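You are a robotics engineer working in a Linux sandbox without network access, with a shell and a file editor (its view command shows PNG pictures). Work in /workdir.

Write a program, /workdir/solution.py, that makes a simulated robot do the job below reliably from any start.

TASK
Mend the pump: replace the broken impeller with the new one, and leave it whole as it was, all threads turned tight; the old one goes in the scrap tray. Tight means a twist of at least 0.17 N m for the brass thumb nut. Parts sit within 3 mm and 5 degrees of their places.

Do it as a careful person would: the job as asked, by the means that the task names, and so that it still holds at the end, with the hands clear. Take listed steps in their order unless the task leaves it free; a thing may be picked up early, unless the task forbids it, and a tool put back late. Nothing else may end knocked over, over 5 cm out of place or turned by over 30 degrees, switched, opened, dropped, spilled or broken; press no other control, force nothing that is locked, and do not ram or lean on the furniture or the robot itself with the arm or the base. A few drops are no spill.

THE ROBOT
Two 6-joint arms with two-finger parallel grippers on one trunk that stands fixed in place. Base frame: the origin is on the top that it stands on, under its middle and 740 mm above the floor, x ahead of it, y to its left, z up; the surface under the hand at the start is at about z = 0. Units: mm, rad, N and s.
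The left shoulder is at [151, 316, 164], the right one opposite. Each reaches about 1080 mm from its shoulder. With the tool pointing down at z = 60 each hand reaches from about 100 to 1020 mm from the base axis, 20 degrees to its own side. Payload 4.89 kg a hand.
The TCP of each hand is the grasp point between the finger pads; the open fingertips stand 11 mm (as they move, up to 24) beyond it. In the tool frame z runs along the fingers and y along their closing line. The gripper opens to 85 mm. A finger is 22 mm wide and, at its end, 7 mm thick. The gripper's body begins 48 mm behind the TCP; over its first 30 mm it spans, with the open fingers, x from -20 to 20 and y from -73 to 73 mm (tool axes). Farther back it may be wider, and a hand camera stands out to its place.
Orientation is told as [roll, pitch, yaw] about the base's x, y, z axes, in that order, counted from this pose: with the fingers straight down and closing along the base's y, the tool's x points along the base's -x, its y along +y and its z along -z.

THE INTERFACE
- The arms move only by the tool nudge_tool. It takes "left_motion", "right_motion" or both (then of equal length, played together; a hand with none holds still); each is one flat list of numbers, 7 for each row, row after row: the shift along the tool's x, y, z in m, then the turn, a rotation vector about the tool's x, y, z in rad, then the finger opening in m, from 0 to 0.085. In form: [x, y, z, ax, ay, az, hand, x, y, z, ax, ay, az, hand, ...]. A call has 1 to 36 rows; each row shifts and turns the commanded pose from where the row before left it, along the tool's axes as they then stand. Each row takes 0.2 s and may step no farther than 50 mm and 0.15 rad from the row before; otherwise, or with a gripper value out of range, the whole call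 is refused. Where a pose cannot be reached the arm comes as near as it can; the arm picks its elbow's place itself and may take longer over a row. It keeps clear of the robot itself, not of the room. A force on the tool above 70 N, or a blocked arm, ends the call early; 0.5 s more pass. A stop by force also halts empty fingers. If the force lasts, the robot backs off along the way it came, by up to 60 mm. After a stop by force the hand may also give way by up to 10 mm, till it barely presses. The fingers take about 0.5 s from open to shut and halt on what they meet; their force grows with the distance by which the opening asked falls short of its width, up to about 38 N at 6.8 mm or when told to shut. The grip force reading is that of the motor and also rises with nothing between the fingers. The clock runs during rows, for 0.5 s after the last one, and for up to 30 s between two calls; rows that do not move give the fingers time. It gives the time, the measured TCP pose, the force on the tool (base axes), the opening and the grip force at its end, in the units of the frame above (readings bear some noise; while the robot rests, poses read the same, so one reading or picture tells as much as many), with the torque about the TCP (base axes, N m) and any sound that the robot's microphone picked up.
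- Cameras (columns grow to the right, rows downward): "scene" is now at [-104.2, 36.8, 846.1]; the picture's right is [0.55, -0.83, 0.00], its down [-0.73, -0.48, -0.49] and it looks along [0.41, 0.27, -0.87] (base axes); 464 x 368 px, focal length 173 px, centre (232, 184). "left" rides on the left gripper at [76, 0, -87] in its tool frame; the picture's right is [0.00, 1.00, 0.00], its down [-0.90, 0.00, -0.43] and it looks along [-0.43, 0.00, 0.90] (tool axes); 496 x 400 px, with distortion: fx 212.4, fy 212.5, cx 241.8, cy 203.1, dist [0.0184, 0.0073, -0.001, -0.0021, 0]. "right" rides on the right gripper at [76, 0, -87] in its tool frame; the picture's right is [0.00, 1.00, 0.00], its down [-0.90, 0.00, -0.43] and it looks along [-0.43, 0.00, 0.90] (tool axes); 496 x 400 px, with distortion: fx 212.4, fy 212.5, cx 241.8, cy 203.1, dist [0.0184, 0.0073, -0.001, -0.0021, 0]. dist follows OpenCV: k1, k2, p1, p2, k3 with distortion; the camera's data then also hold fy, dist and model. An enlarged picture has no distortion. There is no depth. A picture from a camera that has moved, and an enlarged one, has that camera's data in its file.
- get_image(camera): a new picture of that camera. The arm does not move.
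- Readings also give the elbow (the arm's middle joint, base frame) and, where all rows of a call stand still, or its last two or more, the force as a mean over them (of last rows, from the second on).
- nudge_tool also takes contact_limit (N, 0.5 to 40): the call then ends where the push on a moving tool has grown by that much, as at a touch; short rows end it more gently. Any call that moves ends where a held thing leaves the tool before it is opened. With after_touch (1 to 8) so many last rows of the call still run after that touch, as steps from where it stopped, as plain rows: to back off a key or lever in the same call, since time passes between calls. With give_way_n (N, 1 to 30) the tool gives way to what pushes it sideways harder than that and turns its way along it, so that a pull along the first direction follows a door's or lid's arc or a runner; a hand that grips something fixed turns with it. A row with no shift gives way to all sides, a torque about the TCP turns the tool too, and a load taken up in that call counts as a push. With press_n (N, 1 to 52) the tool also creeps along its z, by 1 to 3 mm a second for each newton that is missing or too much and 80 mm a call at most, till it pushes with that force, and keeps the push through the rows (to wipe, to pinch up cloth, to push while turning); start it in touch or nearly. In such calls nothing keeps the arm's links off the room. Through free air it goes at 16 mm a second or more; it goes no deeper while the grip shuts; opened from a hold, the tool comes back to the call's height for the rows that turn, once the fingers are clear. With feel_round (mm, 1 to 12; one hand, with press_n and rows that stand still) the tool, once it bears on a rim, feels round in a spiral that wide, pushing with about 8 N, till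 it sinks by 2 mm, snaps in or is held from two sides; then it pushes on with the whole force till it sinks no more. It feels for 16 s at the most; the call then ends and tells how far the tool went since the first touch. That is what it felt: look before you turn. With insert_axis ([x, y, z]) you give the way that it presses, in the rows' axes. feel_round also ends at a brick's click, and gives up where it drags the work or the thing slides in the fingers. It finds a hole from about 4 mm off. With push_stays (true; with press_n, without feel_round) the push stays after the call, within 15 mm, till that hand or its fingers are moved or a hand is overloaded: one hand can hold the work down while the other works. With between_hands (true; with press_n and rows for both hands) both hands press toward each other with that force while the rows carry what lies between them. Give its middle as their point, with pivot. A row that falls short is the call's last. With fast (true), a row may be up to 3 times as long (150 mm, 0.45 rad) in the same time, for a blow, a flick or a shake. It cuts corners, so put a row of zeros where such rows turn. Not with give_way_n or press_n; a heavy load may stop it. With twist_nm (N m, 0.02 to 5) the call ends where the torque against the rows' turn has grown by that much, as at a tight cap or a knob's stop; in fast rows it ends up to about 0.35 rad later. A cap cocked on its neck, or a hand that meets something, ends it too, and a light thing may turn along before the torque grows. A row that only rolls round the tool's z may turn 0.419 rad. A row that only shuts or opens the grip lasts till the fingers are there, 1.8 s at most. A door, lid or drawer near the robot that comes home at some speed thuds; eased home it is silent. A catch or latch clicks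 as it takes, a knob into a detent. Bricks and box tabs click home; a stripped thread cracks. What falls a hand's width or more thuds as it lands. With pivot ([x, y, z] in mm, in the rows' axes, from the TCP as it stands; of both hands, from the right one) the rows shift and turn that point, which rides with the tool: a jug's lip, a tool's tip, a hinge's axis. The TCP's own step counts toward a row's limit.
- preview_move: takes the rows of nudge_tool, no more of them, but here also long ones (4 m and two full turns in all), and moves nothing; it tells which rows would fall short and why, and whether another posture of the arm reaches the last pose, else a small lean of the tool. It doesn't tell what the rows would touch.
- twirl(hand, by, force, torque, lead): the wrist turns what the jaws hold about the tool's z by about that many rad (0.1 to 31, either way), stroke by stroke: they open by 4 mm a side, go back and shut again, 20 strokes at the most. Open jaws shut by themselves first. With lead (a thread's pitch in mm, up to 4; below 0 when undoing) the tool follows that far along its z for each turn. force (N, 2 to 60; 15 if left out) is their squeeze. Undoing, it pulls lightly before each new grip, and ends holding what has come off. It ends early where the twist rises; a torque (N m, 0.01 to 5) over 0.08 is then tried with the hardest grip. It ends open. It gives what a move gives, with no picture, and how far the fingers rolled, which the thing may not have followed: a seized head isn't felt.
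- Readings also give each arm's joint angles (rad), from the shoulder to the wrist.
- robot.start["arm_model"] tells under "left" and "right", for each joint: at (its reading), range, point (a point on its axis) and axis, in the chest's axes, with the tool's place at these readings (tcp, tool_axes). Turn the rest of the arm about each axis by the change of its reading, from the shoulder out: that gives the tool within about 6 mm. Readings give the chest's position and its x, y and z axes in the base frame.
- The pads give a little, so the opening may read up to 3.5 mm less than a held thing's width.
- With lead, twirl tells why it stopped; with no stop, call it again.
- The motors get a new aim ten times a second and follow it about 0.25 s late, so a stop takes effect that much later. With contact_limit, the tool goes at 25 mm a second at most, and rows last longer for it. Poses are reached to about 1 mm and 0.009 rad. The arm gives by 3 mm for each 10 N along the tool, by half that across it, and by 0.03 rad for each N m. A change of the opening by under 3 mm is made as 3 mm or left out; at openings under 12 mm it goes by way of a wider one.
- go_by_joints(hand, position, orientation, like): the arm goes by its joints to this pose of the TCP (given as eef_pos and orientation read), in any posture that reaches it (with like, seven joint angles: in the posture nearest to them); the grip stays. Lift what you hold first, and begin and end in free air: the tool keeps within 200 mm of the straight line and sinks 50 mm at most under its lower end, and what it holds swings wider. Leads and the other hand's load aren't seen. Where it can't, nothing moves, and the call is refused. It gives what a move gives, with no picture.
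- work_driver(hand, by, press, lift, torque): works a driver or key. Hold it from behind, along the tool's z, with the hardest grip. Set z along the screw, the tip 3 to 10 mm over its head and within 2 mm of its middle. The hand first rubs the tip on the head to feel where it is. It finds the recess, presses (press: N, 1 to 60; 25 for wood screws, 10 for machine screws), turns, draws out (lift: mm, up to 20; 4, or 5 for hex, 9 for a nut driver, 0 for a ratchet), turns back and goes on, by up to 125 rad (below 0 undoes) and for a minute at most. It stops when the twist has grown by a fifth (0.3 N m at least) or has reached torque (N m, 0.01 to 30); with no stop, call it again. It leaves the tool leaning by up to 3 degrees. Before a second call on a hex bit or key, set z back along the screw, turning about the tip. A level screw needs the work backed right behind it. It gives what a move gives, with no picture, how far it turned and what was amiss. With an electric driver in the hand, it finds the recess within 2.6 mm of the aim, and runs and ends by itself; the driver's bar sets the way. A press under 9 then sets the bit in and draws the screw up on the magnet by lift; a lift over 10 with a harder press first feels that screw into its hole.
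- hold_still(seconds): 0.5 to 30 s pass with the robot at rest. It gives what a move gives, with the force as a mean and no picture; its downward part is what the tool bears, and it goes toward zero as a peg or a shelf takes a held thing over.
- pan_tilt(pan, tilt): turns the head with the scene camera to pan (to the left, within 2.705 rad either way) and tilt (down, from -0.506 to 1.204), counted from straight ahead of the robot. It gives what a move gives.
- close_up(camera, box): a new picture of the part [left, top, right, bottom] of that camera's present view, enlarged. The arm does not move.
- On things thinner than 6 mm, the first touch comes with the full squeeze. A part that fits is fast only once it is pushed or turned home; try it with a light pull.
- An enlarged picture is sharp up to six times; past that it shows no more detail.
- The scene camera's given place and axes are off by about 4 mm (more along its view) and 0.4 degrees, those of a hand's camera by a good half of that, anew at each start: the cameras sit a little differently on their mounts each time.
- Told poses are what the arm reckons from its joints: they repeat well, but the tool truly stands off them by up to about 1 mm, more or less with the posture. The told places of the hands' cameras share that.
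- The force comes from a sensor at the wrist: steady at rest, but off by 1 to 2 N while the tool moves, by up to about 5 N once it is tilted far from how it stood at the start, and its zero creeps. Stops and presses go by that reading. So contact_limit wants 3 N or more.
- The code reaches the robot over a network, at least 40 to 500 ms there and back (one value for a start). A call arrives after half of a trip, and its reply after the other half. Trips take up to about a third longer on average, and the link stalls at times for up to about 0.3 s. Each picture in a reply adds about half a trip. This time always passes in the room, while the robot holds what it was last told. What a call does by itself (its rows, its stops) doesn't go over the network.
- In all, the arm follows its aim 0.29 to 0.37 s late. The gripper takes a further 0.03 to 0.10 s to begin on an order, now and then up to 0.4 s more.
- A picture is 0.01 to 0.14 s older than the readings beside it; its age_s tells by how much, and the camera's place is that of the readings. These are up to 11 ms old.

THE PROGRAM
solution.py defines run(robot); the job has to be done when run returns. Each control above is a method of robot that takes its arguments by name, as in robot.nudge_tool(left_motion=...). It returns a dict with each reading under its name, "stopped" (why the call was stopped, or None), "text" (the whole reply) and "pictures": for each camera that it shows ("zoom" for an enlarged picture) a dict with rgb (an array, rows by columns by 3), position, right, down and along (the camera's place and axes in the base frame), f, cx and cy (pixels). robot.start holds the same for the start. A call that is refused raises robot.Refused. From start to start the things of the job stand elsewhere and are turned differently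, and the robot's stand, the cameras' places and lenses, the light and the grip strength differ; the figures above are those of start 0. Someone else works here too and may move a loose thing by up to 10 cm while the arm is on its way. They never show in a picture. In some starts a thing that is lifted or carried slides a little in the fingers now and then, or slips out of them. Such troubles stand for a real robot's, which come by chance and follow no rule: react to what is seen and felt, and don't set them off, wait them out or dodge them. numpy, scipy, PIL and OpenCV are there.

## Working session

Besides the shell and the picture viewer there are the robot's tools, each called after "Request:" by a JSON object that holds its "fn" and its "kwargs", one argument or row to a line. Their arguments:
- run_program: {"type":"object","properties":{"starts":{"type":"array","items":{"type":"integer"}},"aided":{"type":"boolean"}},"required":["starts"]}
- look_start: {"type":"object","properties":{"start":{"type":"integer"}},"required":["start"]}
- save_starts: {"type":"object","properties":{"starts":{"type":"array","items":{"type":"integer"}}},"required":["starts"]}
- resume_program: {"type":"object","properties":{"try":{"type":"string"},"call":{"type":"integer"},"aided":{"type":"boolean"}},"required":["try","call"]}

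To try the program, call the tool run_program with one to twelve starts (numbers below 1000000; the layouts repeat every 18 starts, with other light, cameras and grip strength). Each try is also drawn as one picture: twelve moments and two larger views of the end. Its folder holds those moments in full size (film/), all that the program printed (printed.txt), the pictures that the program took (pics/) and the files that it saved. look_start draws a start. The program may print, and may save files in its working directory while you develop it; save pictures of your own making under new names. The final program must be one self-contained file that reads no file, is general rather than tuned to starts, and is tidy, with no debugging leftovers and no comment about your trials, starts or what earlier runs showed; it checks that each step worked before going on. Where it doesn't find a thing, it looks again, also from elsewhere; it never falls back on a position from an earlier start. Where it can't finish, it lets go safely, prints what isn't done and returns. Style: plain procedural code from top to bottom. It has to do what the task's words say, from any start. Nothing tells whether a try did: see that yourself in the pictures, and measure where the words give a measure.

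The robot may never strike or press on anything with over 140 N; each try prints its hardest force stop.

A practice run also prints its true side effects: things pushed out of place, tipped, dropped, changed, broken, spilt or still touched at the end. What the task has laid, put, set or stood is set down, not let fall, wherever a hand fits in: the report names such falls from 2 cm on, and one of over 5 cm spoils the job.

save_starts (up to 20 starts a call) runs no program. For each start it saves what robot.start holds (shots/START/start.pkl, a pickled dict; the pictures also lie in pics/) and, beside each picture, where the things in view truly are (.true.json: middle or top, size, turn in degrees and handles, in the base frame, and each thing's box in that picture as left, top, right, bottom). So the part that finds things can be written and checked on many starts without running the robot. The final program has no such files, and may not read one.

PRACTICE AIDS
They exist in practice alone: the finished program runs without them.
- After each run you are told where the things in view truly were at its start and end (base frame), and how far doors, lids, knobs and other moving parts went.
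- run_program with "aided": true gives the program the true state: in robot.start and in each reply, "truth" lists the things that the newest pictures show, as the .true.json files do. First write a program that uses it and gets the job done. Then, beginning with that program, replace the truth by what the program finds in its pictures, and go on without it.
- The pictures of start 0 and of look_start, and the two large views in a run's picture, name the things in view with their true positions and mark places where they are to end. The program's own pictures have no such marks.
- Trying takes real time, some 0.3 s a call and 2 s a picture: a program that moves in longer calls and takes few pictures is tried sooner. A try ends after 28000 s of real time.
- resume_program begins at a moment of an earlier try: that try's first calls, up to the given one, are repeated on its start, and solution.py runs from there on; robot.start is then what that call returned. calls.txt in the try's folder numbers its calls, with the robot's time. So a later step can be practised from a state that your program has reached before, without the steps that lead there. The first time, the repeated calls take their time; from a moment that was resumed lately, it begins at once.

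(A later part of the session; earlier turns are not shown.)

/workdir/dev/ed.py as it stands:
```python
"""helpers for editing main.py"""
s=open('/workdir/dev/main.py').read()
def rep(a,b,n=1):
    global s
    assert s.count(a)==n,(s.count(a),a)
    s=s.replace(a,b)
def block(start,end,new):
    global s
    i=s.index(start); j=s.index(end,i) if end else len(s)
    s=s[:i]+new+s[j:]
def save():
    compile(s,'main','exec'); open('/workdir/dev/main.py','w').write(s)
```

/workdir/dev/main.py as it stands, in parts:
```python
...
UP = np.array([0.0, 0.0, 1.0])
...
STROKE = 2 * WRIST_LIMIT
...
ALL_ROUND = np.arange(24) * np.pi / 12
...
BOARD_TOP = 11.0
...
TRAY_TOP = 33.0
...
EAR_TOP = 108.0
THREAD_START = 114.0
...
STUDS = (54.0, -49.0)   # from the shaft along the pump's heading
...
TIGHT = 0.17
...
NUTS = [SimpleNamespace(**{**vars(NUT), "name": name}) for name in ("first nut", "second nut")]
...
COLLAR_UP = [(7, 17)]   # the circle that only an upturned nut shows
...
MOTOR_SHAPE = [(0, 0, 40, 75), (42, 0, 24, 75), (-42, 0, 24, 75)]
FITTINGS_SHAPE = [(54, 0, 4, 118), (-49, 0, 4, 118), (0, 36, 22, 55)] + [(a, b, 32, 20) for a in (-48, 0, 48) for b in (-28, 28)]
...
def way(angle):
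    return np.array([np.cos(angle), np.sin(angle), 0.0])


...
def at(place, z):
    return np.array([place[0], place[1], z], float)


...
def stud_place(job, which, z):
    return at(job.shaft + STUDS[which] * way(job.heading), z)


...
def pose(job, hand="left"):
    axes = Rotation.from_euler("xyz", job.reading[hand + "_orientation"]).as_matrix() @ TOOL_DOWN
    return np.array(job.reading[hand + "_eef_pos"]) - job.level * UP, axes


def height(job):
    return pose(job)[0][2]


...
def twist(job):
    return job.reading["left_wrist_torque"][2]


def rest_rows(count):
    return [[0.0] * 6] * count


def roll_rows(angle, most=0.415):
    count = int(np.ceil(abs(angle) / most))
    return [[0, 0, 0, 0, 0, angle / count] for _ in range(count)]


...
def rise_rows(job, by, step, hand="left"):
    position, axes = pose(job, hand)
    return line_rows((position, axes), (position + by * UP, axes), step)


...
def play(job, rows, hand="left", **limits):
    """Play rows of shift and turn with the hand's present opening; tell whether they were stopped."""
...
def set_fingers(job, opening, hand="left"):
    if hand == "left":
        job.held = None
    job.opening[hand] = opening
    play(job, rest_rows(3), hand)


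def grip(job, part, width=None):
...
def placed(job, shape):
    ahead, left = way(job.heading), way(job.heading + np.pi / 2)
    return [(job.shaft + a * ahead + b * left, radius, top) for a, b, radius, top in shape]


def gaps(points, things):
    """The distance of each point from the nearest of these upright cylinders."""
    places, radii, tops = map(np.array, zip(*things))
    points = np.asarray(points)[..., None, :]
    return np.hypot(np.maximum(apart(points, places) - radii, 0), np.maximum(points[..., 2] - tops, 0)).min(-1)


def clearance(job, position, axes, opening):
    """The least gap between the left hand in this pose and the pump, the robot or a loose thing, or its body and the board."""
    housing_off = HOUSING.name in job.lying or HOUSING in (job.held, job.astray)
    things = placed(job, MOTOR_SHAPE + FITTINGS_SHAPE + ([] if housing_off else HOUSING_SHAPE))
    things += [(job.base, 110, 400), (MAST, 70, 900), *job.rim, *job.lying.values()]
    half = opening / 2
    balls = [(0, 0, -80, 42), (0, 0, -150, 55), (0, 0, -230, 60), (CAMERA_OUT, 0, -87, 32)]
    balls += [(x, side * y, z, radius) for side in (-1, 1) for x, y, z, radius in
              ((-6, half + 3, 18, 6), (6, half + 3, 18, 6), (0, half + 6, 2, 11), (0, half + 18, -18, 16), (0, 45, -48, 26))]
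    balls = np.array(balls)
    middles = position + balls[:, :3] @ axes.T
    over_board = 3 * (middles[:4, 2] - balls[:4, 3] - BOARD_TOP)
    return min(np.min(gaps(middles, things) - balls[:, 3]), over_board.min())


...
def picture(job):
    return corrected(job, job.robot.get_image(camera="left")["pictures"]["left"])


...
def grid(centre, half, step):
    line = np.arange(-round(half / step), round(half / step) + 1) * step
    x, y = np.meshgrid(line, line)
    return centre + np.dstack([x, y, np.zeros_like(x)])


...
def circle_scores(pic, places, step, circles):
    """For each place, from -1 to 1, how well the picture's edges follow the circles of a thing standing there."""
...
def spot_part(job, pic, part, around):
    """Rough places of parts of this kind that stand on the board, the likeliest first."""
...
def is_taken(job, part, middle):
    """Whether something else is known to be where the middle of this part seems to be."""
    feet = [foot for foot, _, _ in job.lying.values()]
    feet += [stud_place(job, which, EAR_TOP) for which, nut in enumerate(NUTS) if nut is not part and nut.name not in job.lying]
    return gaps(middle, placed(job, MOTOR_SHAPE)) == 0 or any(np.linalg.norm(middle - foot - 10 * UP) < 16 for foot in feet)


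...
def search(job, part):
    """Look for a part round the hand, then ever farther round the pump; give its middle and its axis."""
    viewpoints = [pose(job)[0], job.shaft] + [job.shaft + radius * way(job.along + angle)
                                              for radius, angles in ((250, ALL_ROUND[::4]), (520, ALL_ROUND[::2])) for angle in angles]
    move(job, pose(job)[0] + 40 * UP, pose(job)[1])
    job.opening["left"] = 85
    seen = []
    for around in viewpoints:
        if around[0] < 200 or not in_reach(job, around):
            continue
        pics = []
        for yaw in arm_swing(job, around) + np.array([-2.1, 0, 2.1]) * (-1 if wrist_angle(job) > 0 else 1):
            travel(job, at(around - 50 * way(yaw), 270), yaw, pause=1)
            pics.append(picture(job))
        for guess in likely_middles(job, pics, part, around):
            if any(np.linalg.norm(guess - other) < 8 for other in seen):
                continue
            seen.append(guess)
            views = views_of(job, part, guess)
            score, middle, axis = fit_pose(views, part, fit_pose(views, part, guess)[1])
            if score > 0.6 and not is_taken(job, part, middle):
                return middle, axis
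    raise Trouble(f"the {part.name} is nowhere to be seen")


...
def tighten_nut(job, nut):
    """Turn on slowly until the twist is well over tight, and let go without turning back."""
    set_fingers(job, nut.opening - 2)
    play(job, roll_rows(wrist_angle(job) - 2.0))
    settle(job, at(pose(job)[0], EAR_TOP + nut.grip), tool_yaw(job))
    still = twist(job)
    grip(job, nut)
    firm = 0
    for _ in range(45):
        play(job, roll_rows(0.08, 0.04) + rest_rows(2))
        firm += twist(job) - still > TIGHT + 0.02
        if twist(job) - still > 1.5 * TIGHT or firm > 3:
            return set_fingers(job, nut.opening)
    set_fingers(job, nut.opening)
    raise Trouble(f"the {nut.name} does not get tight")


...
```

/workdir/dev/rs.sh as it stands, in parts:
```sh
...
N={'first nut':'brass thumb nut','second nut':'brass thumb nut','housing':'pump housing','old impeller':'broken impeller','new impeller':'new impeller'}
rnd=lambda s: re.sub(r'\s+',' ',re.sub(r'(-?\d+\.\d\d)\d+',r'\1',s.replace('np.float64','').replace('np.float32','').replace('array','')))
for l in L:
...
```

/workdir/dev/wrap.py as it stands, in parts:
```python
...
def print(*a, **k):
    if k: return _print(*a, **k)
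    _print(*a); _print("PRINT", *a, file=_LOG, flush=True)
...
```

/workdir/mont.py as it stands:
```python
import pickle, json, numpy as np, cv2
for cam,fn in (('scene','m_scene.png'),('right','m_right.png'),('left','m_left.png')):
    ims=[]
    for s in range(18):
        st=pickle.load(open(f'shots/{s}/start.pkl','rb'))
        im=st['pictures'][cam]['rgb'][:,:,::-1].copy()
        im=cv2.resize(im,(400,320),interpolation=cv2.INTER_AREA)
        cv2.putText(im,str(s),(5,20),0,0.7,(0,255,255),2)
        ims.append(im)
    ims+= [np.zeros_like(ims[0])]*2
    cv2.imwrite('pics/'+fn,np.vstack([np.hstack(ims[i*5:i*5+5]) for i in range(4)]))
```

```bash
cd /workdir; grep VERIFY runs/026_start106/log.txt | sed 's/np.float64//g'; grep -i "heard" runs/026_start106/log.txt | head -5 | cut -c1-300; grep -A1 "tighten_nut" runs/026_start106/log.txt | cut -c1-220 | tail -20
```

```text
VERIFY 1 0 [ 0.26  0.02 -0.02  0.   -0.01] 0.05 [48.0] 24.1
VERIFY 1 1 [0.34 0.09 0.22 0.18 0.16] 0.198 [48.0] 24.5
VERIFY 1 2 [0.35 0.18 0.13 0.12 0.11] 0.178 [46.0] 24.5
VERIFY 1 3 [0.41 0.26 0.17 0.15 0.15] 0.228 [43.0] 24.5
VERIFY 1 4 [0.34 0.29 0.12 0.14 0.1 ] 0.198 [42.0] 24.5
VERIFY 1 5 [0.36 0.18 0.18 0.16 0.2 ] 0.216 [40.0] 24.5
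VERIFY 1 6 [0.39 0.14 0.21 0.14 0.13] 0.202 [39.0] 24.8
VERIFY 1 7 [0.31 0.13 0.15 0.16 0.07] 0.164 [39.0] 24.8
VERIFY 1 8 [0.28 0.1  0.06 0.05 0.07] 0.112 [38.0] 24.8
VERIFY 1 9 [0.25 0.14 0.12 0.02 0.08] 0.122 [38.0] 24.8
VERIFY 1 10 [ 0.19  0.16  0.09  0.04 -0.03] 0.09 [38.0] 24.8
VERIFY 1 11 [ 0.19  0.06  0.07 -0.01  0.01] 0.064 [38.0] 24.8
VERIFY 1 12 [ 0.07  0.06  0.03 -0.02 -0.02] 0.024 [38.0] 24.8
VERIFY 1 13 [ 0.04 -0.03 -0.08 -0.01 -0.11] -0.038 [38.0] 24.5
VERIFY 1 14 [ 0.18  0.1   0.08 -0.01  0.06] 0.082 [38.0] 24.1
VERIFY 1 15 [0.32 0.18 0.2  0.13 0.01] 0.168 [37.0] 24.5
VERIFY 0 0 [0.28 0.08 0.18 0.07 0.01] 0.124 [79.0] 24.8
VERIFY 0 1 [0.13 0.04 0.08 0.09 0.  ] 0.068 [78.0] 24.8
VERIFY 0 2 [ 0.16  0.01  0.09 -0.08 -0.05] 0.026 [78.0] 24.8
VERIFY 0 3 [ 0.14  0.06  0.1   0.05 -0.09] 0.052 [78.0] 24.8
VERIFY 0 4 [ 0.08 -0.07 -0.09 -0.14 -0.04] -0.052 [79.0] 24.5
VERIFY 0 5 [ 0.16  0.01  0.11 -0.05 -0.05] 0.036 [79.0] 24.1
VERIFY 0 6 [0.26 0.14 0.1  0.19 0.16] 0.17 [78.0] 24.5
VERIFY 0 7 [0.33 0.15 0.13 0.02 0.02] 0.13 [76.0] 24.5
VERIFY 0 8 [0.33 0.25 0.1  0.04 0.06] 0.156 [74.0] 24.5
VERIFY 0 9 [0.41 0.16 0.13 0.17 0.06] 0.186 [72.0] 24.5
VERIFY 0 10 [0.43 0.21 0.16 0.16 0.15] 0.222 [70.0] 24.5
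VERIFY 0 11 [0.38 0.25 0.17 0.15 0.12] 0.214 [69.0] 24.8
VERIFY 0 12 [0.28 0.23 0.17 0.12 0.13] 0.186 [69.0] 24.8
VERIFY 0 13 [0.32 0.21 0.15 0.1  0.12] 0.18 [68.0] 24.8
VERIFY 0 14 [0.27 0.16 0.12 0.12 0.11] 0.156 [68.0] 24.8
VERIFY 0 15 [0.26 0.13 0.11 0.09 0.05] 0.128 [68.0] 24.8
#293 t=754.4 fit_nut>tighten_nut>set_fingers l n=3  p=[315.9, 195.8, 137.5] o=[0.004, 0.007, -0.396] F=[0.81, 0.42, 0.74] Tz=-0.01 op=36.4 j6=-0.079  
        TRUE brass thumb nut [((389.0, 268.0, 116.0), 79.0, 0), ((316.0, 196.0, 116.0), 53.0, 0)]
--
#294 t=756.7 fit_nut>tighten_nut l n=6  p=[316.0, 195.8, 137.3] o=[0.009, -0.007, 1.683] F=[0.4, -0.2, 0.9] Tz=0.0 op=36.4 j6=2.0  
#295 t=758.1 fit_nut>tighten_nut>settle>move>arrive l n=1  p=[315.7, 195.9, 138.1] o=[-0.002, 0.0, 1.68] F=[0.3, -0.3, 0.2] Tz=-0.01 op=36.4 j6=1.997  
#296 t=760.0 fit_nut>tighten_nut>grip>set_fingers l n=3  p=[315.7, 196.1, 138.3] o=[-0.004, 0.0, 1.68] F=[0.89, -0.13, 0.75] Tz=0.01 op=24.5 j6=1.997  
        TRUE scrap tray [((562.0, 371.0, 22.0), -135.0, 0)]
#297 t=761.8 fit_nut>tighten_nut l n=4  p=[315.7, 196.1, 138.3] o=[-0.003, 0.0, 1.609] F=[0.19, -0.8, 1.05] Tz=0.32 op=24.5 j6=1.923  
        TRUE brass thumb nut [((389.0, 268.0, 116.0), 79.0, 0), ((316.0, 196.0, 116.0), 49.0, 0)]
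#298 t=763.7 fit_nut>tighten_nut>set_fingers l n=3  p=[315.7, 196.1, 138.3] o=[-0.003, 0.0, 1.608] F=[0.13, -0.69, 0.75] Tz=-0.01 op=38.4 j6=1.922  
#299 t=766.0 fit_nut>measure>travel>arrive l n=6  p=[315.9, 195.7, 179.6] o=[-0.002, -0.002, 1.253] F=[0.14, 0.03, 0.21] Tz=-0.01 op=38.4 j6=1.569  
```

```bash
cd /workdir; python3 - <<'P'
import glob,re,ast,numpy as np
n=0
for f in sorted(glob.glob('runs/0*_start*/log.txt')):
    L=open(f).read().split('\n'); last={}; call=''; out=[]
    if not any('==== step' in l for l in L): continue
    n+=1
    for l in L:
        if l.startswith('#'): call=' '.join(l.split()[:3])[:70]
        m=re.match(r'\s+TRUE (.*?) (\[.*)',l)
        if m and m[1] in('drain pump motor','scrap tray'):
            v=np.array(ast.literal_eval(m[2])[0][0])
            if m[1] in last and np.linalg.norm(v-last[m[1]])>6: out.append((m[1],last[m[1]],v,call))
            last[m[1]]=v
    if out: print(f,out)
print(n,'runs')
P
for s in 100 101 102 103 104 105 106 107 108 109 110 111; do python3 - $s <<'P'
import sys,re,ast,numpy as np
L=open(f'/workdir/runs/025_start{sys.argv[1]}/log.txt').read().split('\n')
last={};call='';op=85
for l in L:
    if l.startswith('#'):
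        call=' '.join(l.split()[:3])[:70]; m=re.search(r'op=(\S+)',l); op=float(m[1]) if m else op
    m=re.match(r'\s+TRUE (.*?) (\[.*)',l)
    if m and m[1] in('new impeller','pump housing','brass thumb nut'):
        vs=[np.array(v[0]) for v in ast.literal_eval(m[2])]
        for v in vs:
            if m[1] in last and v[2]<50 and min(np.linalg.norm(v-o) for o in last[m[1]])>15 and 'fetch' in call: print(sys.argv[1],m[1],v,call)
        last[m[1]]=last.get(m[1],[])+vs
P
done
```

```text
runs/021_start2/log.txt [('drain pump motor', array([350., 230.,  65.]), array([358., 237.,  72.]), '#143 t=324.4 let_go')]
runs/021_start3/log.txt [('drain pump motor', array([350., 300.,  65.]), array([353., 307.,  70.]), '#134 t=280.7 let_go')]
70 runs
108 new impeller [238. 167.  24.] #146 t=333.0 fit_impeller>fetch>find_part>travel>arrive
111 pump housing [356. 462.  42.] #180 t=402.1 fit_housing>fetch>move>arrive
```

```bash
cd /workdir; python3 - <<'P'
import sys; sys.path.insert(0,'/workdir/dev')
from ed import *
rep('''    """Turn on slowly until the twist is well over tight, and let go without turning back."""''',
    '''    """Turn on slowly until the twist is far over tight once or well over it often; let go without turning back."""''')
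rep('''    firm = 0
    for _ in range(45):
        play(job, roll_rows(0.08, 0.04) + rest_rows(2))
        firm += twist(job) - still > TIGHT + 0.02
        if twist(job) - still > 1.5 * TIGHT or firm > 3:
            return set_fingers(job, nut.opening)
''','''    surplus = 0.0
    for _ in range(45):
        play(job, roll_rows(0.08, 0.04) + rest_rows(2))
        surplus += max(0.0, twist(job) - still - TIGHT)
        if surplus > TIGHT:
            return set_fingers(job, nut.opening)
''')
save()
P
python3 - <<'P'
import ast,re
src=open('/workdir/dev/main.py').read()
t=ast.parse(src)
names=[n.name for n in t.body if isinstance(n,(ast.FunctionDef,ast.ClassDef))]+[x.id for n in t.body if isinstance(n,ast.Assign) for x in n.targets if isinstance(x,ast.Name)]
names+=[a.asname or a.name for n in t.body if isinstance(n,(ast.Import,ast.ImportFrom)) for a in n.names]
for n in names:
    c=len(re.findall(r'\b'+n+r'\b',src))
    if c<2: print('unused',n)
for f in t.body:
    if isinstance(f,ast.FunctionDef):
        st={x.id for x in ast.walk(f) if isinstance(x,ast.Name) and isinstance(x.ctx,ast.Store)}|{a.arg for a in f.args.args}
        ld={x.id for x in ast.walk(f) if isinstance(x,ast.Name) and isinstance(x.ctx,ast.Load)}
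        if st-ld-{'_'}: print(f.name,st-ld-{'_'})
for i,l in enumerate(src.split('\n'),1):
    if len(l)>120: print(i,len(l),l.strip()[:150])
P
```

```text
unused run
77 129 FITTINGS_SHAPE = [(54, 0, 4, 118), (-49, 0, 4, 118), (0, 36, 22, 55)] + [(a, b, 32, 20) for a in (-48, 0, 48) for b in (-28, 28)]
294 127 """The least gap between the left hand in this pose and the pump, the robot or a loose thing, or its body and the board."""
301 125 ((-6, half + 3, 18, 6), (6, half + 3, 18, 6), (0, half + 6, 2, 11), (0, half + 18, -18, 16), (0, 45, -48, 26))]
469 123 return np.linalg.solve(sum(across for _, across in lines), sum(across @ eye for eye, across in lines)) - z * UP
555 121 for wrist, z, out in ((2.4, 185, 0), (0.8, 185, 0), (-0.8, 185, 0), (-2.4, 185, 0), (-1.6, 270, 60), (1.6, 270, 60)):
618 127 job.rim = [(at(point, 0), 2, TRAY_TOP) for side in range(4) for point in np.linspace(corners[side - 1], corners[side], 12)]
701 121 index = [np.round(140 + 2 * stud * np.array([np.sin(headings), np.cos(headings)])).astype(int) for stud in STUDS]
712 128 feet += [stud_place(job, which, EAR_TOP) for which, nut in enumerate(NUTS) if nut is not part and nut.name not in job.lying]
713 124 return gaps(middle, placed(job, MOTOR_SHAPE)) == 0 or any(np.linalg.norm(middle - foot - 10 * UP) < 16 for foot in feet)
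717 126 """Find a part that stands at or near its last place; give its foot and ears, with the hand over it and turned to grip."""
721 122 places = [place for place in spot_part(job, picture(job), part, last) if not is_taken(job, part, place + 10 * UP)]
731 128 if foot is not None and not (part in NUTS and circle_scores(pic, grid(foot, 10, 0.4), 0.4, COLLAR_UP).max() > 0.45):
866 135 for radius, angles in ((250, ALL_ROUND[::4]), (520, ALL_ROUND[::2])) for angle in angles]
906 122 plans.append(SimpleNamespace(merit=merit, start=position - 50 * axes[:, 2], position=position, yaw=yaw, lean=lean,
945 122 landings.append(SimpleNamespace(merit=merit, start=position + (part.radius + 10) * UP, position=position, yaw=yaw,
995 124 play(job, rest_rows(2) + rise_rows(job, min(risen, THREAD_START) + nut.grip - height(job), 2.0) + roll_rows(STROKE))
```

```bash
cd /workdir; python3 - <<'P'
import sys; sys.path.insert(0,'/workdir/dev')
from ed import *
rep('''FITTINGS_SHAPE = [(54, 0, 4, 118), (-49, 0, 4, 118), (0, 36, 22, 55)] + [(a, b, 32, 20) for a in (-48, 0, 48) for b in (-28, 28)]
''','''FITTINGS_SHAPE = [(54, 0, 4, 118), (-49, 0, 4, 118), (0, 36, 22, 55)]
FOOT_SHAPE = [(ahead, left, 32, 20) for ahead in (-48, 0, 48) for left in (-28, 28)]
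''')
rep('''placed(job, MOTOR_SHAPE + FITTINGS_SHAPE + ([] if''','''placed(job, MOTOR_SHAPE + FITTINGS_SHAPE + FOOT_SHAPE + ([] if''')
rep('''    """The least gap between the left hand in this pose and the pump, the robot or a loose thing, or its body and the board."""''',
    '''    """The least gap round the left hand in this pose, with the hand taken as balls (x, y, z, radius)."""''')
rep('''    balls += [(x, side * y, z, radius) for side in (-1, 1) for x, y, z, radius in
              ((-6, half + 3, 18, 6), (6, half + 3, 18, 6), (0, half + 6, 2, 11), (0, half + 18, -18, 16), (0, 45, -48, 26))]
    balls = np.array(balls)
''','''    finger = [(-6, half + 3, 18, 6), (6, half + 3, 18, 6), (0, half + 6, 2, 11), (0, half + 18, -18, 16),
              (0, 45, -48, 26)]
    balls = np.array(body + [(x, side * y, z, radius) for side in (-1, 1) for x, y, z, radius in finger])
''')
rep('''    balls = [(0, 0, -80, 42),''','''    body = [(0, 0, -80, 42),''')
rep('''3 * (middles[:4, 2] - balls[:4, 3] - BOARD_TOP)''','''3 * (middles[:, 2] - balls[:, 3] - BOARD_TOP)[:len(body)]''')
rep('''            return np.linalg.solve(sum(across for _, across in lines), sum(across @ eye for eye, across in lines)) - z * UP
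''','''            crossing = np.linalg.solve(sum(across for _, across in lines), sum(across @ eye for eye, across in lines))
            return crossing - z * UP
''')
rep('''    for wrist, z, out in ((2.4, 185, 0), (0.8, 185, 0), (-0.8, 185, 0), (-2.4, 185, 0), (-1.6, 270, 60), (1.6, 270, 60)):
''','''    for wrist, z, out in [(wrist, 185, 0) for wrist in (2.4, 0.8, -0.8, -2.4)] + [(-1.6, 270, 60), (1.6, 270, 60)]:
''')
rep('''    job.rim = [(at(point, 0), 2, TRAY_TOP) for side in range(4) for point in np.linspace(corners[side - 1], corners[side], 12)]
''','''    job.rim = [(at(point, 0), 2, TRAY_TOP)
               for side in range(4) for point in np.linspace(corners[side - 1], corners[side], 12)]
''')
rep('''        index = [np.round(140 + 2 * stud * np.array([np.sin(headings), np.cos(headings)])).astype(int) for stud in STUDS]
''','''        rays = np.array([np.sin(headings), np.cos(headings)])
        index = [np.round(len(places) // 2 + 2 * stud * rays).astype(int) for stud in STUDS]
''')
rep('''    feet += [stud_place(job, which, EAR_TOP) for which, nut in enumerate(NUTS) if nut is not part and nut.name not in job.lying]
    return gaps(middle, placed(job, MOTOR_SHAPE)) == 0 or any(np.linalg.norm(middle - foot - 10 * UP) < 16 for foot in feet)
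''','''    feet += [stud_place(job, which, EAR_TOP)
             for which, nut in enumerate(NUTS) if nut is not part and nut.name not in job.lying]
    in_motor = gaps(middle, placed(job, MOTOR_SHAPE)) == 0
    return in_motor or any(np.linalg.norm(middle - foot - 10 * UP) < 16 for foot in feet)


def is_upturned(pic, part, foot):
    return part in NUTS and circle_scores(pic, grid(foot, 10, 0.4), 0.4, COLLAR_UP).max() > 0.45
''')
rep('''    """Find a part that stands at or near its last place; give its foot and ears, with the hand over it and turned to grip."""''',
    '''    """Find a part that stands near its last place; give its foot and ears, with the hand over it, turned to grip."""''')
rep('''        places = [place for place in spot_part(job, picture(job), part, last) if not is_taken(job, part, place + 10 * UP)]
''','''        places = spot_part(job, picture(job), part, last)
        places = [place for place in places if not is_taken(job, part, place + 10 * UP)]
''')
rep('''            if foot is not None and not (part in NUTS and circle_scores(pic, grid(foot, 10, 0.4), 0.4, COLLAR_UP).max() > 0.45):
''','''            if foot is not None and not is_upturned(pic, part, foot):
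''')
rep('''    viewpoints = [pose(job)[0], job.shaft] + [job.shaft + radius * way(job.along + angle)
                                              for radius, angles in ((250, ALL_ROUND[::4]), (520, ALL_ROUND[::2])) for angle in angles]
''','''    viewpoints = [pose(job)[0], job.shaft]
    for radius, angles in ((250, ALL_ROUND[::4]), (520, ALL_ROUND[::2])):
        viewpoints += [job.shaft + radius * way(job.along + angle) for angle in angles]
''')
rep('''        plans.append(SimpleNamespace(merit=merit, start=position - 50 * axes[:, 2], position=position, yaw=yaw, lean=lean,
                                     after=after, left=left, width=width, opening=opening))
''','''        plans.append(SimpleNamespace(merit=merit, start=position - 50 * axes[:, 2], position=position, yaw=yaw,
                                     lean=lean, after=after, left=left, width=width, opening=opening))
''')
rep('''        landings.append(SimpleNamespace(merit=merit, start=position + (part.radius + 10) * UP, position=position, yaw=yaw,
                                        lean=plan.after, opening=0))
''','''        landings.append(SimpleNamespace(merit=merit, start=position + (part.radius + 10) * UP, position=position,
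                                        yaw=yaw, lean=plan.after, opening=0))
''')
rep('''        play(job, rest_rows(2) + rise_rows(job, min(risen, THREAD_START) + nut.grip - height(job), 2.0) + roll_rows(STROKE))
''','''        follow = rise_rows(job, min(risen, THREAD_START) + nut.grip - height(job), 2.0)
        play(job, rest_rows(2) + follow + roll_rows(STROKE))
''')
save()
P
awk 'length>120' dev/main.py | wc -l; cp dev/main.py solution.py; cp dev/main.py dev/main_v4.py; python3 -c "import solution"; grep -n -i "start\b\|trial\|run\b" solution.py | grep "#\|\"\"\""
```

```text
0
924:    """Go to the start of the best plan that the arm can follow to its position."""
```

Request:
{"fn": "run_program", "kwargs": {
  "starts": [2012,2013,2014,2015,2016,2017,2018,2019,2020,2021,2022,2023]
}}

```text
start 2012: the program ran to its end; ended at 785 s after 326 calls; force stops 0; side effects: none; picture: runs/027_start2012/film.png
truly, at the start (base frame, mm): pump housing middle [343.0, 241.0, 105.0], turned -135.0 degrees; new impeller middle [286.0, 45.0, 24.0], turned 54.0 degrees; brass thumb nut middle [388.0, 268.0, 116.0], turned -135.0 degrees; brass thumb nut middle [315.0, 195.0, 116.0], turned -135.0 degrees; pump scrap top [562.0, 371.0, 15.0], turned -135.0 degrees; drain pump motor middle [350.0, 230.0, 65.0], turned -135.0 degrees; green work board middle [343.0, 237.0, 9.0], turned -135.0 degrees; scrap tray middle [562.0, 371.0, 22.0], turned -135.0 degrees
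truly, at the end (base frame, mm): pump housing middle [343.0, 241.0, 104.0], turned -135.0 degrees; brass thumb nut middle [389.0, 268.0, 116.0], turned 67.0 degrees; brass thumb nut middle [316.0, 195.0, 116.0], turned 65.0 degrees; broken impeller middle [563.0, 372.0, 28.0], turned -15.0 degrees; pump scrap top [562.0, 371.0, 15.0], turned -135.0 degrees; drain pump motor middle [351.0, 230.0, 65.0], turned -135.0 degrees; green work board middle [343.0, 237.0, 9.0], turned -135.0 degrees; scrap tray middle [562.0, 371.0, 22.0], turned -135.0 degrees
The pump is mended.

start 2013: the program ran to its end; ended at 689 s after 295 calls; force stops 0; side effects: none; picture: runs/027_start2013/film.png
truly, at the start (base frame, mm): pump housing middle [343.0, 311.0, 105.0], turned -135.0 degrees; new impeller middle [257.0, 227.0, 24.0], turned 50.0 degrees; brass thumb nut middle [388.0, 339.0, 116.0], turned -135.0 degrees; brass thumb nut middle [315.0, 266.0, 116.0], turned -135.0 degrees; pump scrap top [562.0, 442.0, 15.0], turned -135.0 degrees; drain pump motor middle [350.0, 301.0, 65.0], turned -135.0 degrees; scrap tray middle [562.0, 442.0, 22.0], turned -135.0 degrees; green work board middle [343.0, 308.0, 9.0], turned -135.0 degrees
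truly, at the end (base frame, mm): pump housing middle [343.0, 311.0, 104.0], turned -135.0 degrees; brass thumb nut middle [388.0, 339.0, 116.0], turned 90.0 degrees; brass thumb nut middle [315.0, 266.0, 116.0], turned 91.0 degrees; broken impeller middle [562.0, 440.0, 28.0], turned -15.0 degrees; drain pump motor middle [350.0, 301.0, 65.0], turned -135.0 degrees; green work board middle [343.0, 308.0, 9.0], turned -135.0 degrees; scrap tray middle [562.0, 442.0, 22.0], turned -135.0 degrees
The pump is mended.

start 2014: the program ran to its end; ended at 773 s after 327 calls; force stops 0; side effects: pump housing is still touched; picture: runs/027_start2014/film.png
truly, at the start (base frame, mm): pump housing middle [343.0, 241.0, 105.0], turned -135.0 degrees; new impeller middle [325.0, 30.0, 24.0], turned -79.0 degrees; brass thumb nut middle [388.0, 268.0, 116.0], turned -135.0 degrees; brass thumb nut middle [315.0, 195.0, 116.0], turned -135.0 degrees; pump scrap top [562.0, 371.0, 15.0], turned -135.0 degrees; drain pump motor middle [350.0, 230.0, 65.0], turned -135.0 degrees; green work board middle [343.0, 237.0, 9.0], turned -135.0 degrees; scrap tray middle [562.0, 371.0, 22.0], turned -135.0 degrees
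truly, at the end (base frame, mm): pump housing middle [490.0, 484.0, 157.0], turned -140.0 degrees; new impeller middle [350.0, 230.0, 87.0], turned -79.0 degrees; brass thumb nut middle [249.0, 125.0, 20.0], turned -26.0 degrees; brass thumb nut middle [180.0, 143.0, 20.0], turned 136.0 degrees; broken impeller middle [562.0, 372.0, 28.0], turned -15.0 degrees; pump scrap top [562.0, 371.0, 15.0], turned -135.0 degrees; scrap tray middle [562.0, 371.0, 22.0], turned -135.0 degrees; drain pump motor middle [350.0, 230.0, 65.0], turned -135.0 degrees; green work board middle [343.0, 237.0, 9.0], turned -135.0 degrees
Trying again: the second nut left the fingers.
Trying again: the second nut left the fingers.
Trying again: the left hand did not get to [195. 134.  99.].
Trying again: the housing has slid in the fingers.
Trying again: the housing has slid in the fingers.
Trying again: there is no room on the board for the housing.
Trying again: there is no room on the board for the housing.
Trying again: there is no room on the board for the housing.
Trying again: there is no room on the board for the housing.
Trying again: there is no room on the board for the housing.
Stopped: there is no room on the board for the housing. Not done: put the housing back, screw the first nut tight, screw the second nut tight.
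The hands are not clear: there is no room on the board for the housing.

start 2015: the program ran to its end; ended at 786 s after 300 calls; force stops 0; side effects: none; picture: runs/027_start2015/film.png
truly, at the start (base frame, mm): pump housing middle [307.0, 276.0, 105.0], turned -135.0 degrees; new impeller middle [234.0, 159.0, 24.0], turned 138.0 degrees; brass thumb nut middle [353.0, 303.0, 116.0], turned -135.0 degrees; brass thumb nut middle [280.0, 231.0, 116.0], turned -135.0 degrees; pump scrap top [527.0, 407.0, 15.0], turned -135.0 degrees; scrap tray middle [527.0, 407.0, 22.0], turned -135.0 degrees; drain pump motor middle [315.0, 265.0, 65.0], turned -135.0 degrees; green work board middle [308.0, 272.0, 9.0], turned -135.0 degrees
truly, at the end (base frame, mm): pump housing middle [308.0, 275.0, 104.0], turned -136.0 degrees; brass thumb nut middle [353.0, 303.0, 116.0], turned 62.0 degrees; brass thumb nut middle [280.0, 231.0, 116.0], turned 44.0 degrees; broken impeller middle [527.0, 407.0, 28.0], turned -14.0 degrees; pump scrap top [527.0, 407.0, 15.0], turned -135.0 degrees; drain pump motor middle [315.0, 265.0, 65.0], turned -135.0 degrees; green work board middle [308.0, 272.0, 9.0], turned -135.0 degrees; scrap tray middle [527.0, 407.0, 22.0], turned -135.0 degrees
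The pump is mended.

start 2016: the program ran to its end; ended at 746 s after 344 calls; force stops 0; side effects: none; picture: runs/027_start2016/film.png
truly, at the start (base frame, mm): pump housing middle [343.0, 241.0, 105.0], turned -135.0 degrees; new impeller middle [239.0, 102.0, 24.0], turned 151.0 degrees; brass thumb nut middle [388.0, 268.0, 116.0], turned -135.0 degrees; brass thumb nut middle [315.0, 195.0, 116.0], turned -135.0 degrees; pump scrap top [562.0, 371.0, 15.0], turned -135.0 degrees; drain pump motor middle [350.0, 230.0, 65.0], turned -135.0 degrees; green work board middle [343.0, 237.0, 9.0], turned -135.0 degrees
truly, at the end (base frame, mm): pump housing middle [342.0, 241.0, 104.0], turned -135.0 degrees; brass thumb nut middle [388.0, 268.0, 116.0], turned 83.0 degrees; brass thumb nut middle [315.0, 196.0, 116.0], turned 79.0 degrees; broken impeller middle [564.0, 373.0, 28.0], turned -22.0 degrees; pump scrap top [562.0, 371.0, 15.0], turned -135.0 degrees; drain pump motor middle [350.0, 230.0, 65.0], turned -135.0 degrees; green work board middle [343.0, 237.0, 9.0], turned -135.0 degrees; scrap tray middle [562.0, 371.0, 22.0], turned -135.0 degrees
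Trying again: the first nut left the fingers.
The pump is mended.

start 2017: the program ran to its end; ended at 642 s after 316 calls; force stops 0; side effects: none; picture: runs/027_start2017/film.png
truly, at the start (base frame, mm): pump housing middle [343.0, 241.0, 105.0], turned -135.0 degrees; new impeller middle [465.0, 212.0, 24.0], turned -156.0 degrees; brass thumb nut middle [388.0, 268.0, 116.0], turned -135.0 degrees; brass thumb nut middle [315.0, 195.0, 116.0], turned -135.0 degrees; pump scrap top [562.0, 371.0, 15.0], turned -135.0 degrees; scrap tray middle [562.0, 371.0, 22.0], turned -135.0 degrees; drain pump motor middle [350.0, 230.0, 65.0], turned -135.0 degrees; green work board middle [343.0, 237.0, 9.0], turned -135.0 degrees
truly, at the end (base frame, mm): pump housing middle [342.0, 241.0, 104.0], turned -135.0 degrees; brass thumb nut middle [388.0, 268.0, 116.0], turned 87.0 degrees; brass thumb nut middle [315.0, 196.0, 116.0], turned 57.0 degrees; broken impeller middle [562.0, 372.0, 28.0], turned -15.0 degrees; pump scrap top [562.0, 371.0, 15.0], turned -135.0 degrees; drain pump motor middle [350.0, 230.0, 65.0], turned -135.0 degrees; green work board middle [343.0, 237.0, 9.0], turned -135.0 degrees; scrap tray middle [562.0, 371.0, 22.0], turned -135.0 degrees
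The pump is mended.

start 2018: the program ran to its end; ended at 675 s after 328 calls; force stops 0; side effects: none; picture: runs/027_start2018/film.png
truly, at the start (base frame, mm): pump housing middle [343.0, 241.0, 105.0], turned -135.0 degrees; new impeller middle [235.0, 21.0, 24.0], turned -75.0 degrees; brass thumb nut middle [388.0, 268.0, 116.0], turned -135.0 degrees; brass thumb nut middle [315.0, 195.0, 116.0], turned -135.0 degrees; pump scrap top [562.0, 371.0, 15.0], turned -135.0 degrees; drain pump motor middle [350.0, 230.0, 65.0], turned -135.0 degrees; green work board middle [343.0, 237.0, 9.0], turned -135.0 degrees; scrap tray middle [562.0, 371.0, 22.0], turned -135.0 degrees
truly, at the end (base frame, mm): pump housing middle [342.0, 241.0, 104.0], turned -135.0 degrees; brass thumb nut middle [388.0, 268.0, 116.0], turned 16.0 degrees; brass thumb nut middle [315.0, 196.0, 116.0], turned -11.0 degrees; broken impeller middle [562.0, 372.0, 28.0], turned 1.0 degrees; drain pump motor middle [350.0, 230.0, 65.0], turned -135.0 degrees; green work board middle [343.0, 237.0, 9.0], turned -135.0 degrees; scrap tray middle [562.0, 371.0, 22.0], turned -135.0 degrees
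Trying again: the second nut does not come free.
The pump is mended.

start 2019: the program ran to its end; ended at 676 s after 298 calls; force stops 0; side effects: none; picture: runs/027_start2019/film.png
truly, at the start (base frame, mm): pump housing middle [343.0, 311.0, 105.0], turned -135.0 degrees; new impeller middle [223.0, 200.0, 24.0], turned 57.0 degrees; brass thumb nut middle [388.0, 339.0, 116.0], turned -135.0 degrees; brass thumb nut middle [315.0, 266.0, 116.0], turned -135.0 degrees; pump scrap top [562.0, 442.0, 15.0], turned -135.0 degrees; scrap tray middle [562.0, 442.0, 22.0], turned -135.0 degrees; drain pump motor middle [350.0, 301.0, 65.0], turned -135.0 degrees; green work board middle [343.0, 308.0, 9.0], turned -135.0 degrees
truly, at the end (base frame, mm): pump housing middle [343.0, 312.0, 104.0], turned -135.0 degrees; brass thumb nut middle [388.0, 339.0, 116.0], turned 93.0 degrees; brass thumb nut middle [315.0, 266.0, 116.0], turned 99.0 degrees; broken impeller middle [561.0, 441.0, 28.0], turned -29.0 degrees; pump scrap top [562.0, 442.0, 15.0], turned -135.0 degrees; drain pump motor middle [350.0, 301.0, 65.0], turned -135.0 degrees; green work board middle [343.0, 308.0, 9.0], turned -135.0 degrees; scrap tray middle [562.0, 442.0, 22.0], turned -135.0 degrees
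The pump is mended.

start 2020: the program ran to its end; ended at 723 s after 308 calls; force stops 0; side effects: none; picture: runs/027_start2020/film.png
truly, at the start (base frame, mm): pump housing middle [343.0, 241.0, 105.0], turned -135.0 degrees; new impeller middle [383.0, 99.0, 24.0], turned 24.0 degrees; brass thumb nut middle [388.0, 268.0, 116.0], turned -135.0 degrees; brass thumb nut middle [315.0, 195.0, 116.0], turned -135.0 degrees; pump scrap top [562.0, 371.0, 15.0], turned -135.0 degrees; drain pump motor middle [350.0, 230.0, 65.0], turned -135.0 degrees; scrap tray middle [562.0, 371.0, 22.0], turned -135.0 degrees; green work board middle [343.0, 237.0, 9.0], turned -135.0 degrees
truly, at the end (base frame, mm): pump housing middle [343.0, 241.0, 104.0], turned -135.0 degrees; brass thumb nut middle [388.0, 269.0, 116.0], turned 63.0 degrees; brass thumb nut middle [315.0, 196.0, 116.0], turned 37.0 degrees; broken impeller middle [563.0, 371.0, 28.0], turned -29.0 degrees; pump scrap top [562.0, 371.0, 15.0], turned -135.0 degrees; drain pump motor middle [350.0, 231.0, 65.0], turned -135.0 degrees; green work board middle [343.0, 237.0, 9.0], turned -135.0 degrees; scrap tray middle [562.0, 371.0, 22.0], turned -135.0 degrees
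The pump is mended.

start 2021: the program ran to its end; ended at 658 s after 295 calls; force stops 0; side effects: none; picture: runs/027_start2021/film.png
truly, at the start (base frame, mm): pump housing middle [343.0, 241.0, 105.0], turned -135.0 degrees; new impeller middle [294.0, 102.0, 24.0], turned 145.0 degrees; brass thumb nut middle [388.0, 268.0, 116.0], turned -135.0 degrees; brass thumb nut middle [315.0, 195.0, 116.0], turned -135.0 degrees; pump scrap top [562.0, 371.0, 15.0], turned -135.0 degrees; drain pump motor middle [350.0, 230.0, 65.0], turned -135.0 degrees; green work board middle [343.0, 237.0, 9.0], turned -135.0 degrees; scrap tray middle [562.0, 371.0, 22.0], turned -135.0 degrees
truly, at the end (base frame, mm): pump housing middle [343.0, 241.0, 104.0], turned -135.0 degrees; brass thumb nut middle [388.0, 268.0, 116.0], turned 58.0 degrees; brass thumb nut middle [315.0, 196.0, 116.0], turned 39.0 degrees; broken impeller middle [561.0, 371.0, 28.0], turned -15.0 degrees; pump scrap top [562.0, 371.0, 15.0], turned -135.0 degrees; drain pump motor middle [350.0, 230.0, 65.0], turned -135.0 degrees; green work board middle [343.0, 237.0, 9.0], turned -135.0 degrees; scrap tray middle [562.0, 371.0, 22.0], turned -135.0 degrees
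The pump is mended.

start 2022: the program ran to its end; ended at 626 s after 317 calls; force stops 0; side effects: none; picture: runs/027_start2022/film.png
truly, at the start (base frame, mm): pump housing middle [343.0, 241.0, 105.0], turned -135.0 degrees; new impeller middle [412.0, 127.0, 24.0], turned 29.0 degrees; brass thumb nut middle [388.0, 268.0, 116.0], turned -135.0 degrees; brass thumb nut middle [315.0, 195.0, 116.0], turned -135.0 degrees; pump scrap top [562.0, 371.0, 15.0], turned -135.0 degrees; scrap tray middle [562.0, 371.0, 22.0], turned -135.0 degrees; drain pump motor middle [350.0, 230.0, 65.0], turned -135.0 degrees; green work board middle [343.0, 237.0, 9.0], turned -135.0 degrees
truly, at the end (base frame, mm): pump housing middle [343.0, 241.0, 104.0], turned -135.0 degrees; brass thumb nut middle [388.0, 268.0, 116.0], turned 61.0 degrees; brass thumb nut middle [315.0, 195.0, 116.0], turned 87.0 degrees; broken impeller middle [562.0, 370.0, 28.0], turned -15.0 degrees; pump scrap top [562.0, 371.0, 15.0], turned -135.0 degrees; drain pump motor middle [350.0, 230.0, 65.0], turned -135.0 degrees; green work board middle [343.0, 237.0, 9.0], turned -135.0 degrees; scrap tray middle [562.0, 371.0, 22.0], turned -135.0 degrees
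The pump is mended.

start 2023: the program ran to its end; ended at 648 s after 315 calls; force stops 0; side effects: none; picture: runs/027_start2023/film.png
truly, at the start (base frame, mm): pump housing middle [343.0, 241.0, 105.0], turned -135.0 degrees; new impeller middle [277.0, 26.0, 24.0], turned -170.0 degrees; brass thumb nut middle [388.0, 268.0, 116.0], turned -135.0 degrees; brass thumb nut middle [315.0, 195.0, 116.0], turned -135.0 degrees; pump scrap top [562.0, 371.0, 15.0], turned -135.0 degrees; drain pump motor middle [350.0, 230.0, 65.0], turned -135.0 degrees; green work board middle [343.0, 237.0, 9.0], turned -135.0 degrees; scrap tray middle [562.0, 371.0, 22.0], turned -135.0 degrees
truly, at the end (base frame, mm): pump housing middle [343.0, 240.0, 104.0], turned -136.0 degrees; brass thumb nut middle [389.0, 267.0, 116.0], turned 61.0 degrees; brass thumb nut middle [315.0, 195.0, 116.0], turned 77.0 degrees; broken impeller middle [563.0, 372.0, 28.0], turned -14.0 degrees; pump scrap top [562.0, 371.0, 15.0], turned -135.0 degrees; drain pump motor middle [350.0, 229.0, 65.0], turned -135.0 degrees; green work board middle [343.0, 237.0, 9.0], turned -135.0 degrees; scrap tray middle [562.0, 371.0, 22.0], turned -135.0 degrees
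The pump is mended.
```

View /workdir/runs/027_start2014/film.png

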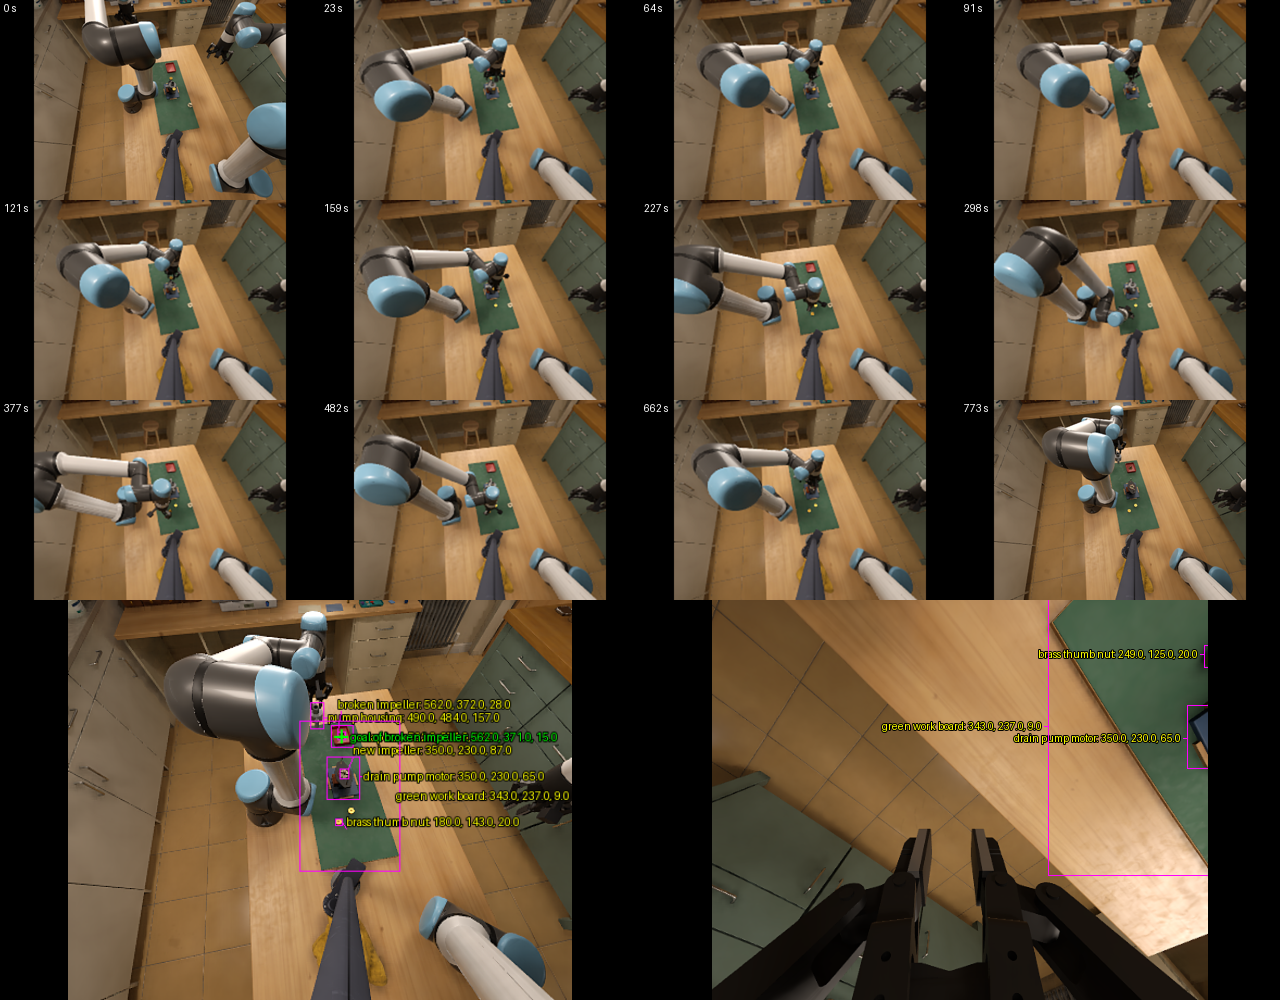

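```bash
cd /workdir; ls runs/027_start2014 runs/027_start2014/pics | head -30; wc -l runs/027_start2014/calls.txt; tail -75 runs/027_start2014/calls.txt | cut -c1-200; cmp solution.py dev/main.py && echo same
```

```text
runs/027_start2014:
calls.txt
film
film.png
pics
printed.txt
solution.py

runs/027_start2014/pics:
000_left.json
000_left.png
000_right.json
000_right.png
000_scene.json
000_scene.png
004_left.json
004_left.png
012_zoom.json
012_zoom.png
015_zoom.json
015_zoom.png
017_zoom.json
017_zoom.png
020_zoom.json
020_zoom.png
022_zoom.json
022_zoom.png
025_zoom.json
025_zoom.png
027_left.json
327 runs/027_start2014/calls.txt
253 636.6 s nudge_tool
254 638.3 s nudge_tool
255 641.8 s nudge_tool
256 642.9 s nudge_tool
257 647.6 s nudge_tool
258 649.3 s nudge_tool
259 651.0 s nudge_tool
260 652.7 s nudge_tool
261 654.4 s nudge_tool
262 656.5 s nudge_tool
263 658.1 s nudge_tool
264 659.8 s nudge_tool
265 661.5 s nudge_tool
266 662.8 s nudge_tool
267 664.9 s nudge_tool
268 668.1 s nudge_tool
269 668.4 s close_up
270 672.4 s nudge_tool
271 672.6 s close_up
272 676.8 s nudge_tool
273 677.1 s close_up
274 681.1 s nudge_tool
275 681.3 s close_up
276 685.3 s nudge_tool
277 685.6 s get_image
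278 686.1 s close_up
279 689.0 s nudge_tool
280 689.2 s close_up
281 690.6 s nudge_tool
282 692.9 s nudge_tool
283 693.9 s nudge_tool
284 695.6 s nudge_tool
285 695.9 s close_up
286 697.7 s nudge_tool
287 700.6 s nudge_tool
288 702.1 s nudge_tool
289 703.2 s nudge_tool
290 704.3 s nudge_tool
291 705.4 s nudge_tool
292 706.6 s nudge_tool
293 707.6 s nudge_tool
294 708.8 s nudge_tool
295 709.0 s close_up
296 712.5 s nudge_tool
297 717.6 s nudge_tool
298 719.2 s nudge_tool
299 720.5 s nudge_tool
300 723.6 s nudge_tool
301 723.8 s close_up
302 727.8 s nudge_tool
303 728.0 s close_up
304 732.2 s nudge_tool
305 732.6 s close_up
306 736.6 s nudge_tool
307 736.8 s close_up
308 740.7 s nudge_tool
309 740.9 s get_image
310 741.5 s close_up
311 744.4 s nudge_tool
312 744.6 s close_up
313 746.0 s nudge_tool
314 748.4 s nudge_tool
315 749.5 s nudge_tool
316 751.2 s nudge_tool
317 751.5 s close_up
318 753.3 s nudge_tool
319 756.2 s nudge_tool
320 757.8 s nudge_tool
321 758.1 s close_up
322 761.3 s nudge_tool
323 764.2 s nudge_tool
324 765.6 s nudge_tool
325 768.4 s nudge_tool
326 771.3 s nudge_tool
327 772.8 s nudge_tool
same
```

```bash
cd /workdir; P=runs/027_start2014/pics; cat dev/mont.py | head -20; python3 dev/mont.py /tmp/m.png 2 1.2 $P/285_zoom.png $P/295_zoom.png $P/317_zoom.png $P/321_zoom.png; ls $P | tail -30 | tr '\n' ' '
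```

```text
import sys,cv2,numpy as np
out=sys.argv[1];cols=int(sys.argv[2]);sc=float(sys.argv[3]);fs=sys.argv[4:]
W,H=int(496*sc),int(400*sc)
ims=[]
for f in fs:
    im=cv2.imread(f)
    k=min(W/im.shape[1],H/im.shape[0])
    im=cv2.resize(im,None,fx=k,fy=k,interpolation=cv2.INTER_CUBIC if k>1 else cv2.INTER_AREA)[:H,:W]
    c=np.zeros((H,W,3),np.uint8);c[:im.shape[0],:im.shape[1]]=im
    cv2.putText(c,'/'.join(f.split('/')[-3:]).replace('/pics','').replace('.png',''),(4,14),0,0.45,(0,255,255),1)
    ims.append(c)
while len(ims)%cols: ims.append(np.zeros_like(ims[0]))
cv2.imwrite(out,np.vstack([np.hstack(ims[i:i+cols]) for i in range(0,len(ims),cols)]))
321_zoom.json 321_zoom.png 323_left.json 323_left.png 324_zoom.json 324_zoom.png 326_zoom.json 326_zoom.png 331_zoom.json 331_zoom.png 342_zoom.json 342_zoom.png 348_zoom.json 348_zoom.png 350_zoom.json 350_zoom.png 352_zoom.json 352_zoom.png 355_zoom.json 355_zoom.png 357_left.json 357_left.png 358_zoom.json 358_zoom.png 360_zoom.json 360_zoom.png 365_zoom.json 365_zoom.png 369_zoom.json 369_zoom.png [ WARN:0@0.008] global loadsave.cpp:275 findDecoder imread_('runs/027_start2014/pics/285_zoom.png'): can't open/read file: check file path/integrity
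Traceback (most recent call last):
  File "/workdir/dev/mont.py", line 7, in <module>
    k=min(W/im.shape[1],H/im.shape[0])
            ^^^^^^^^
AttributeError: 'NoneType' object has no attribute 'shape'
```

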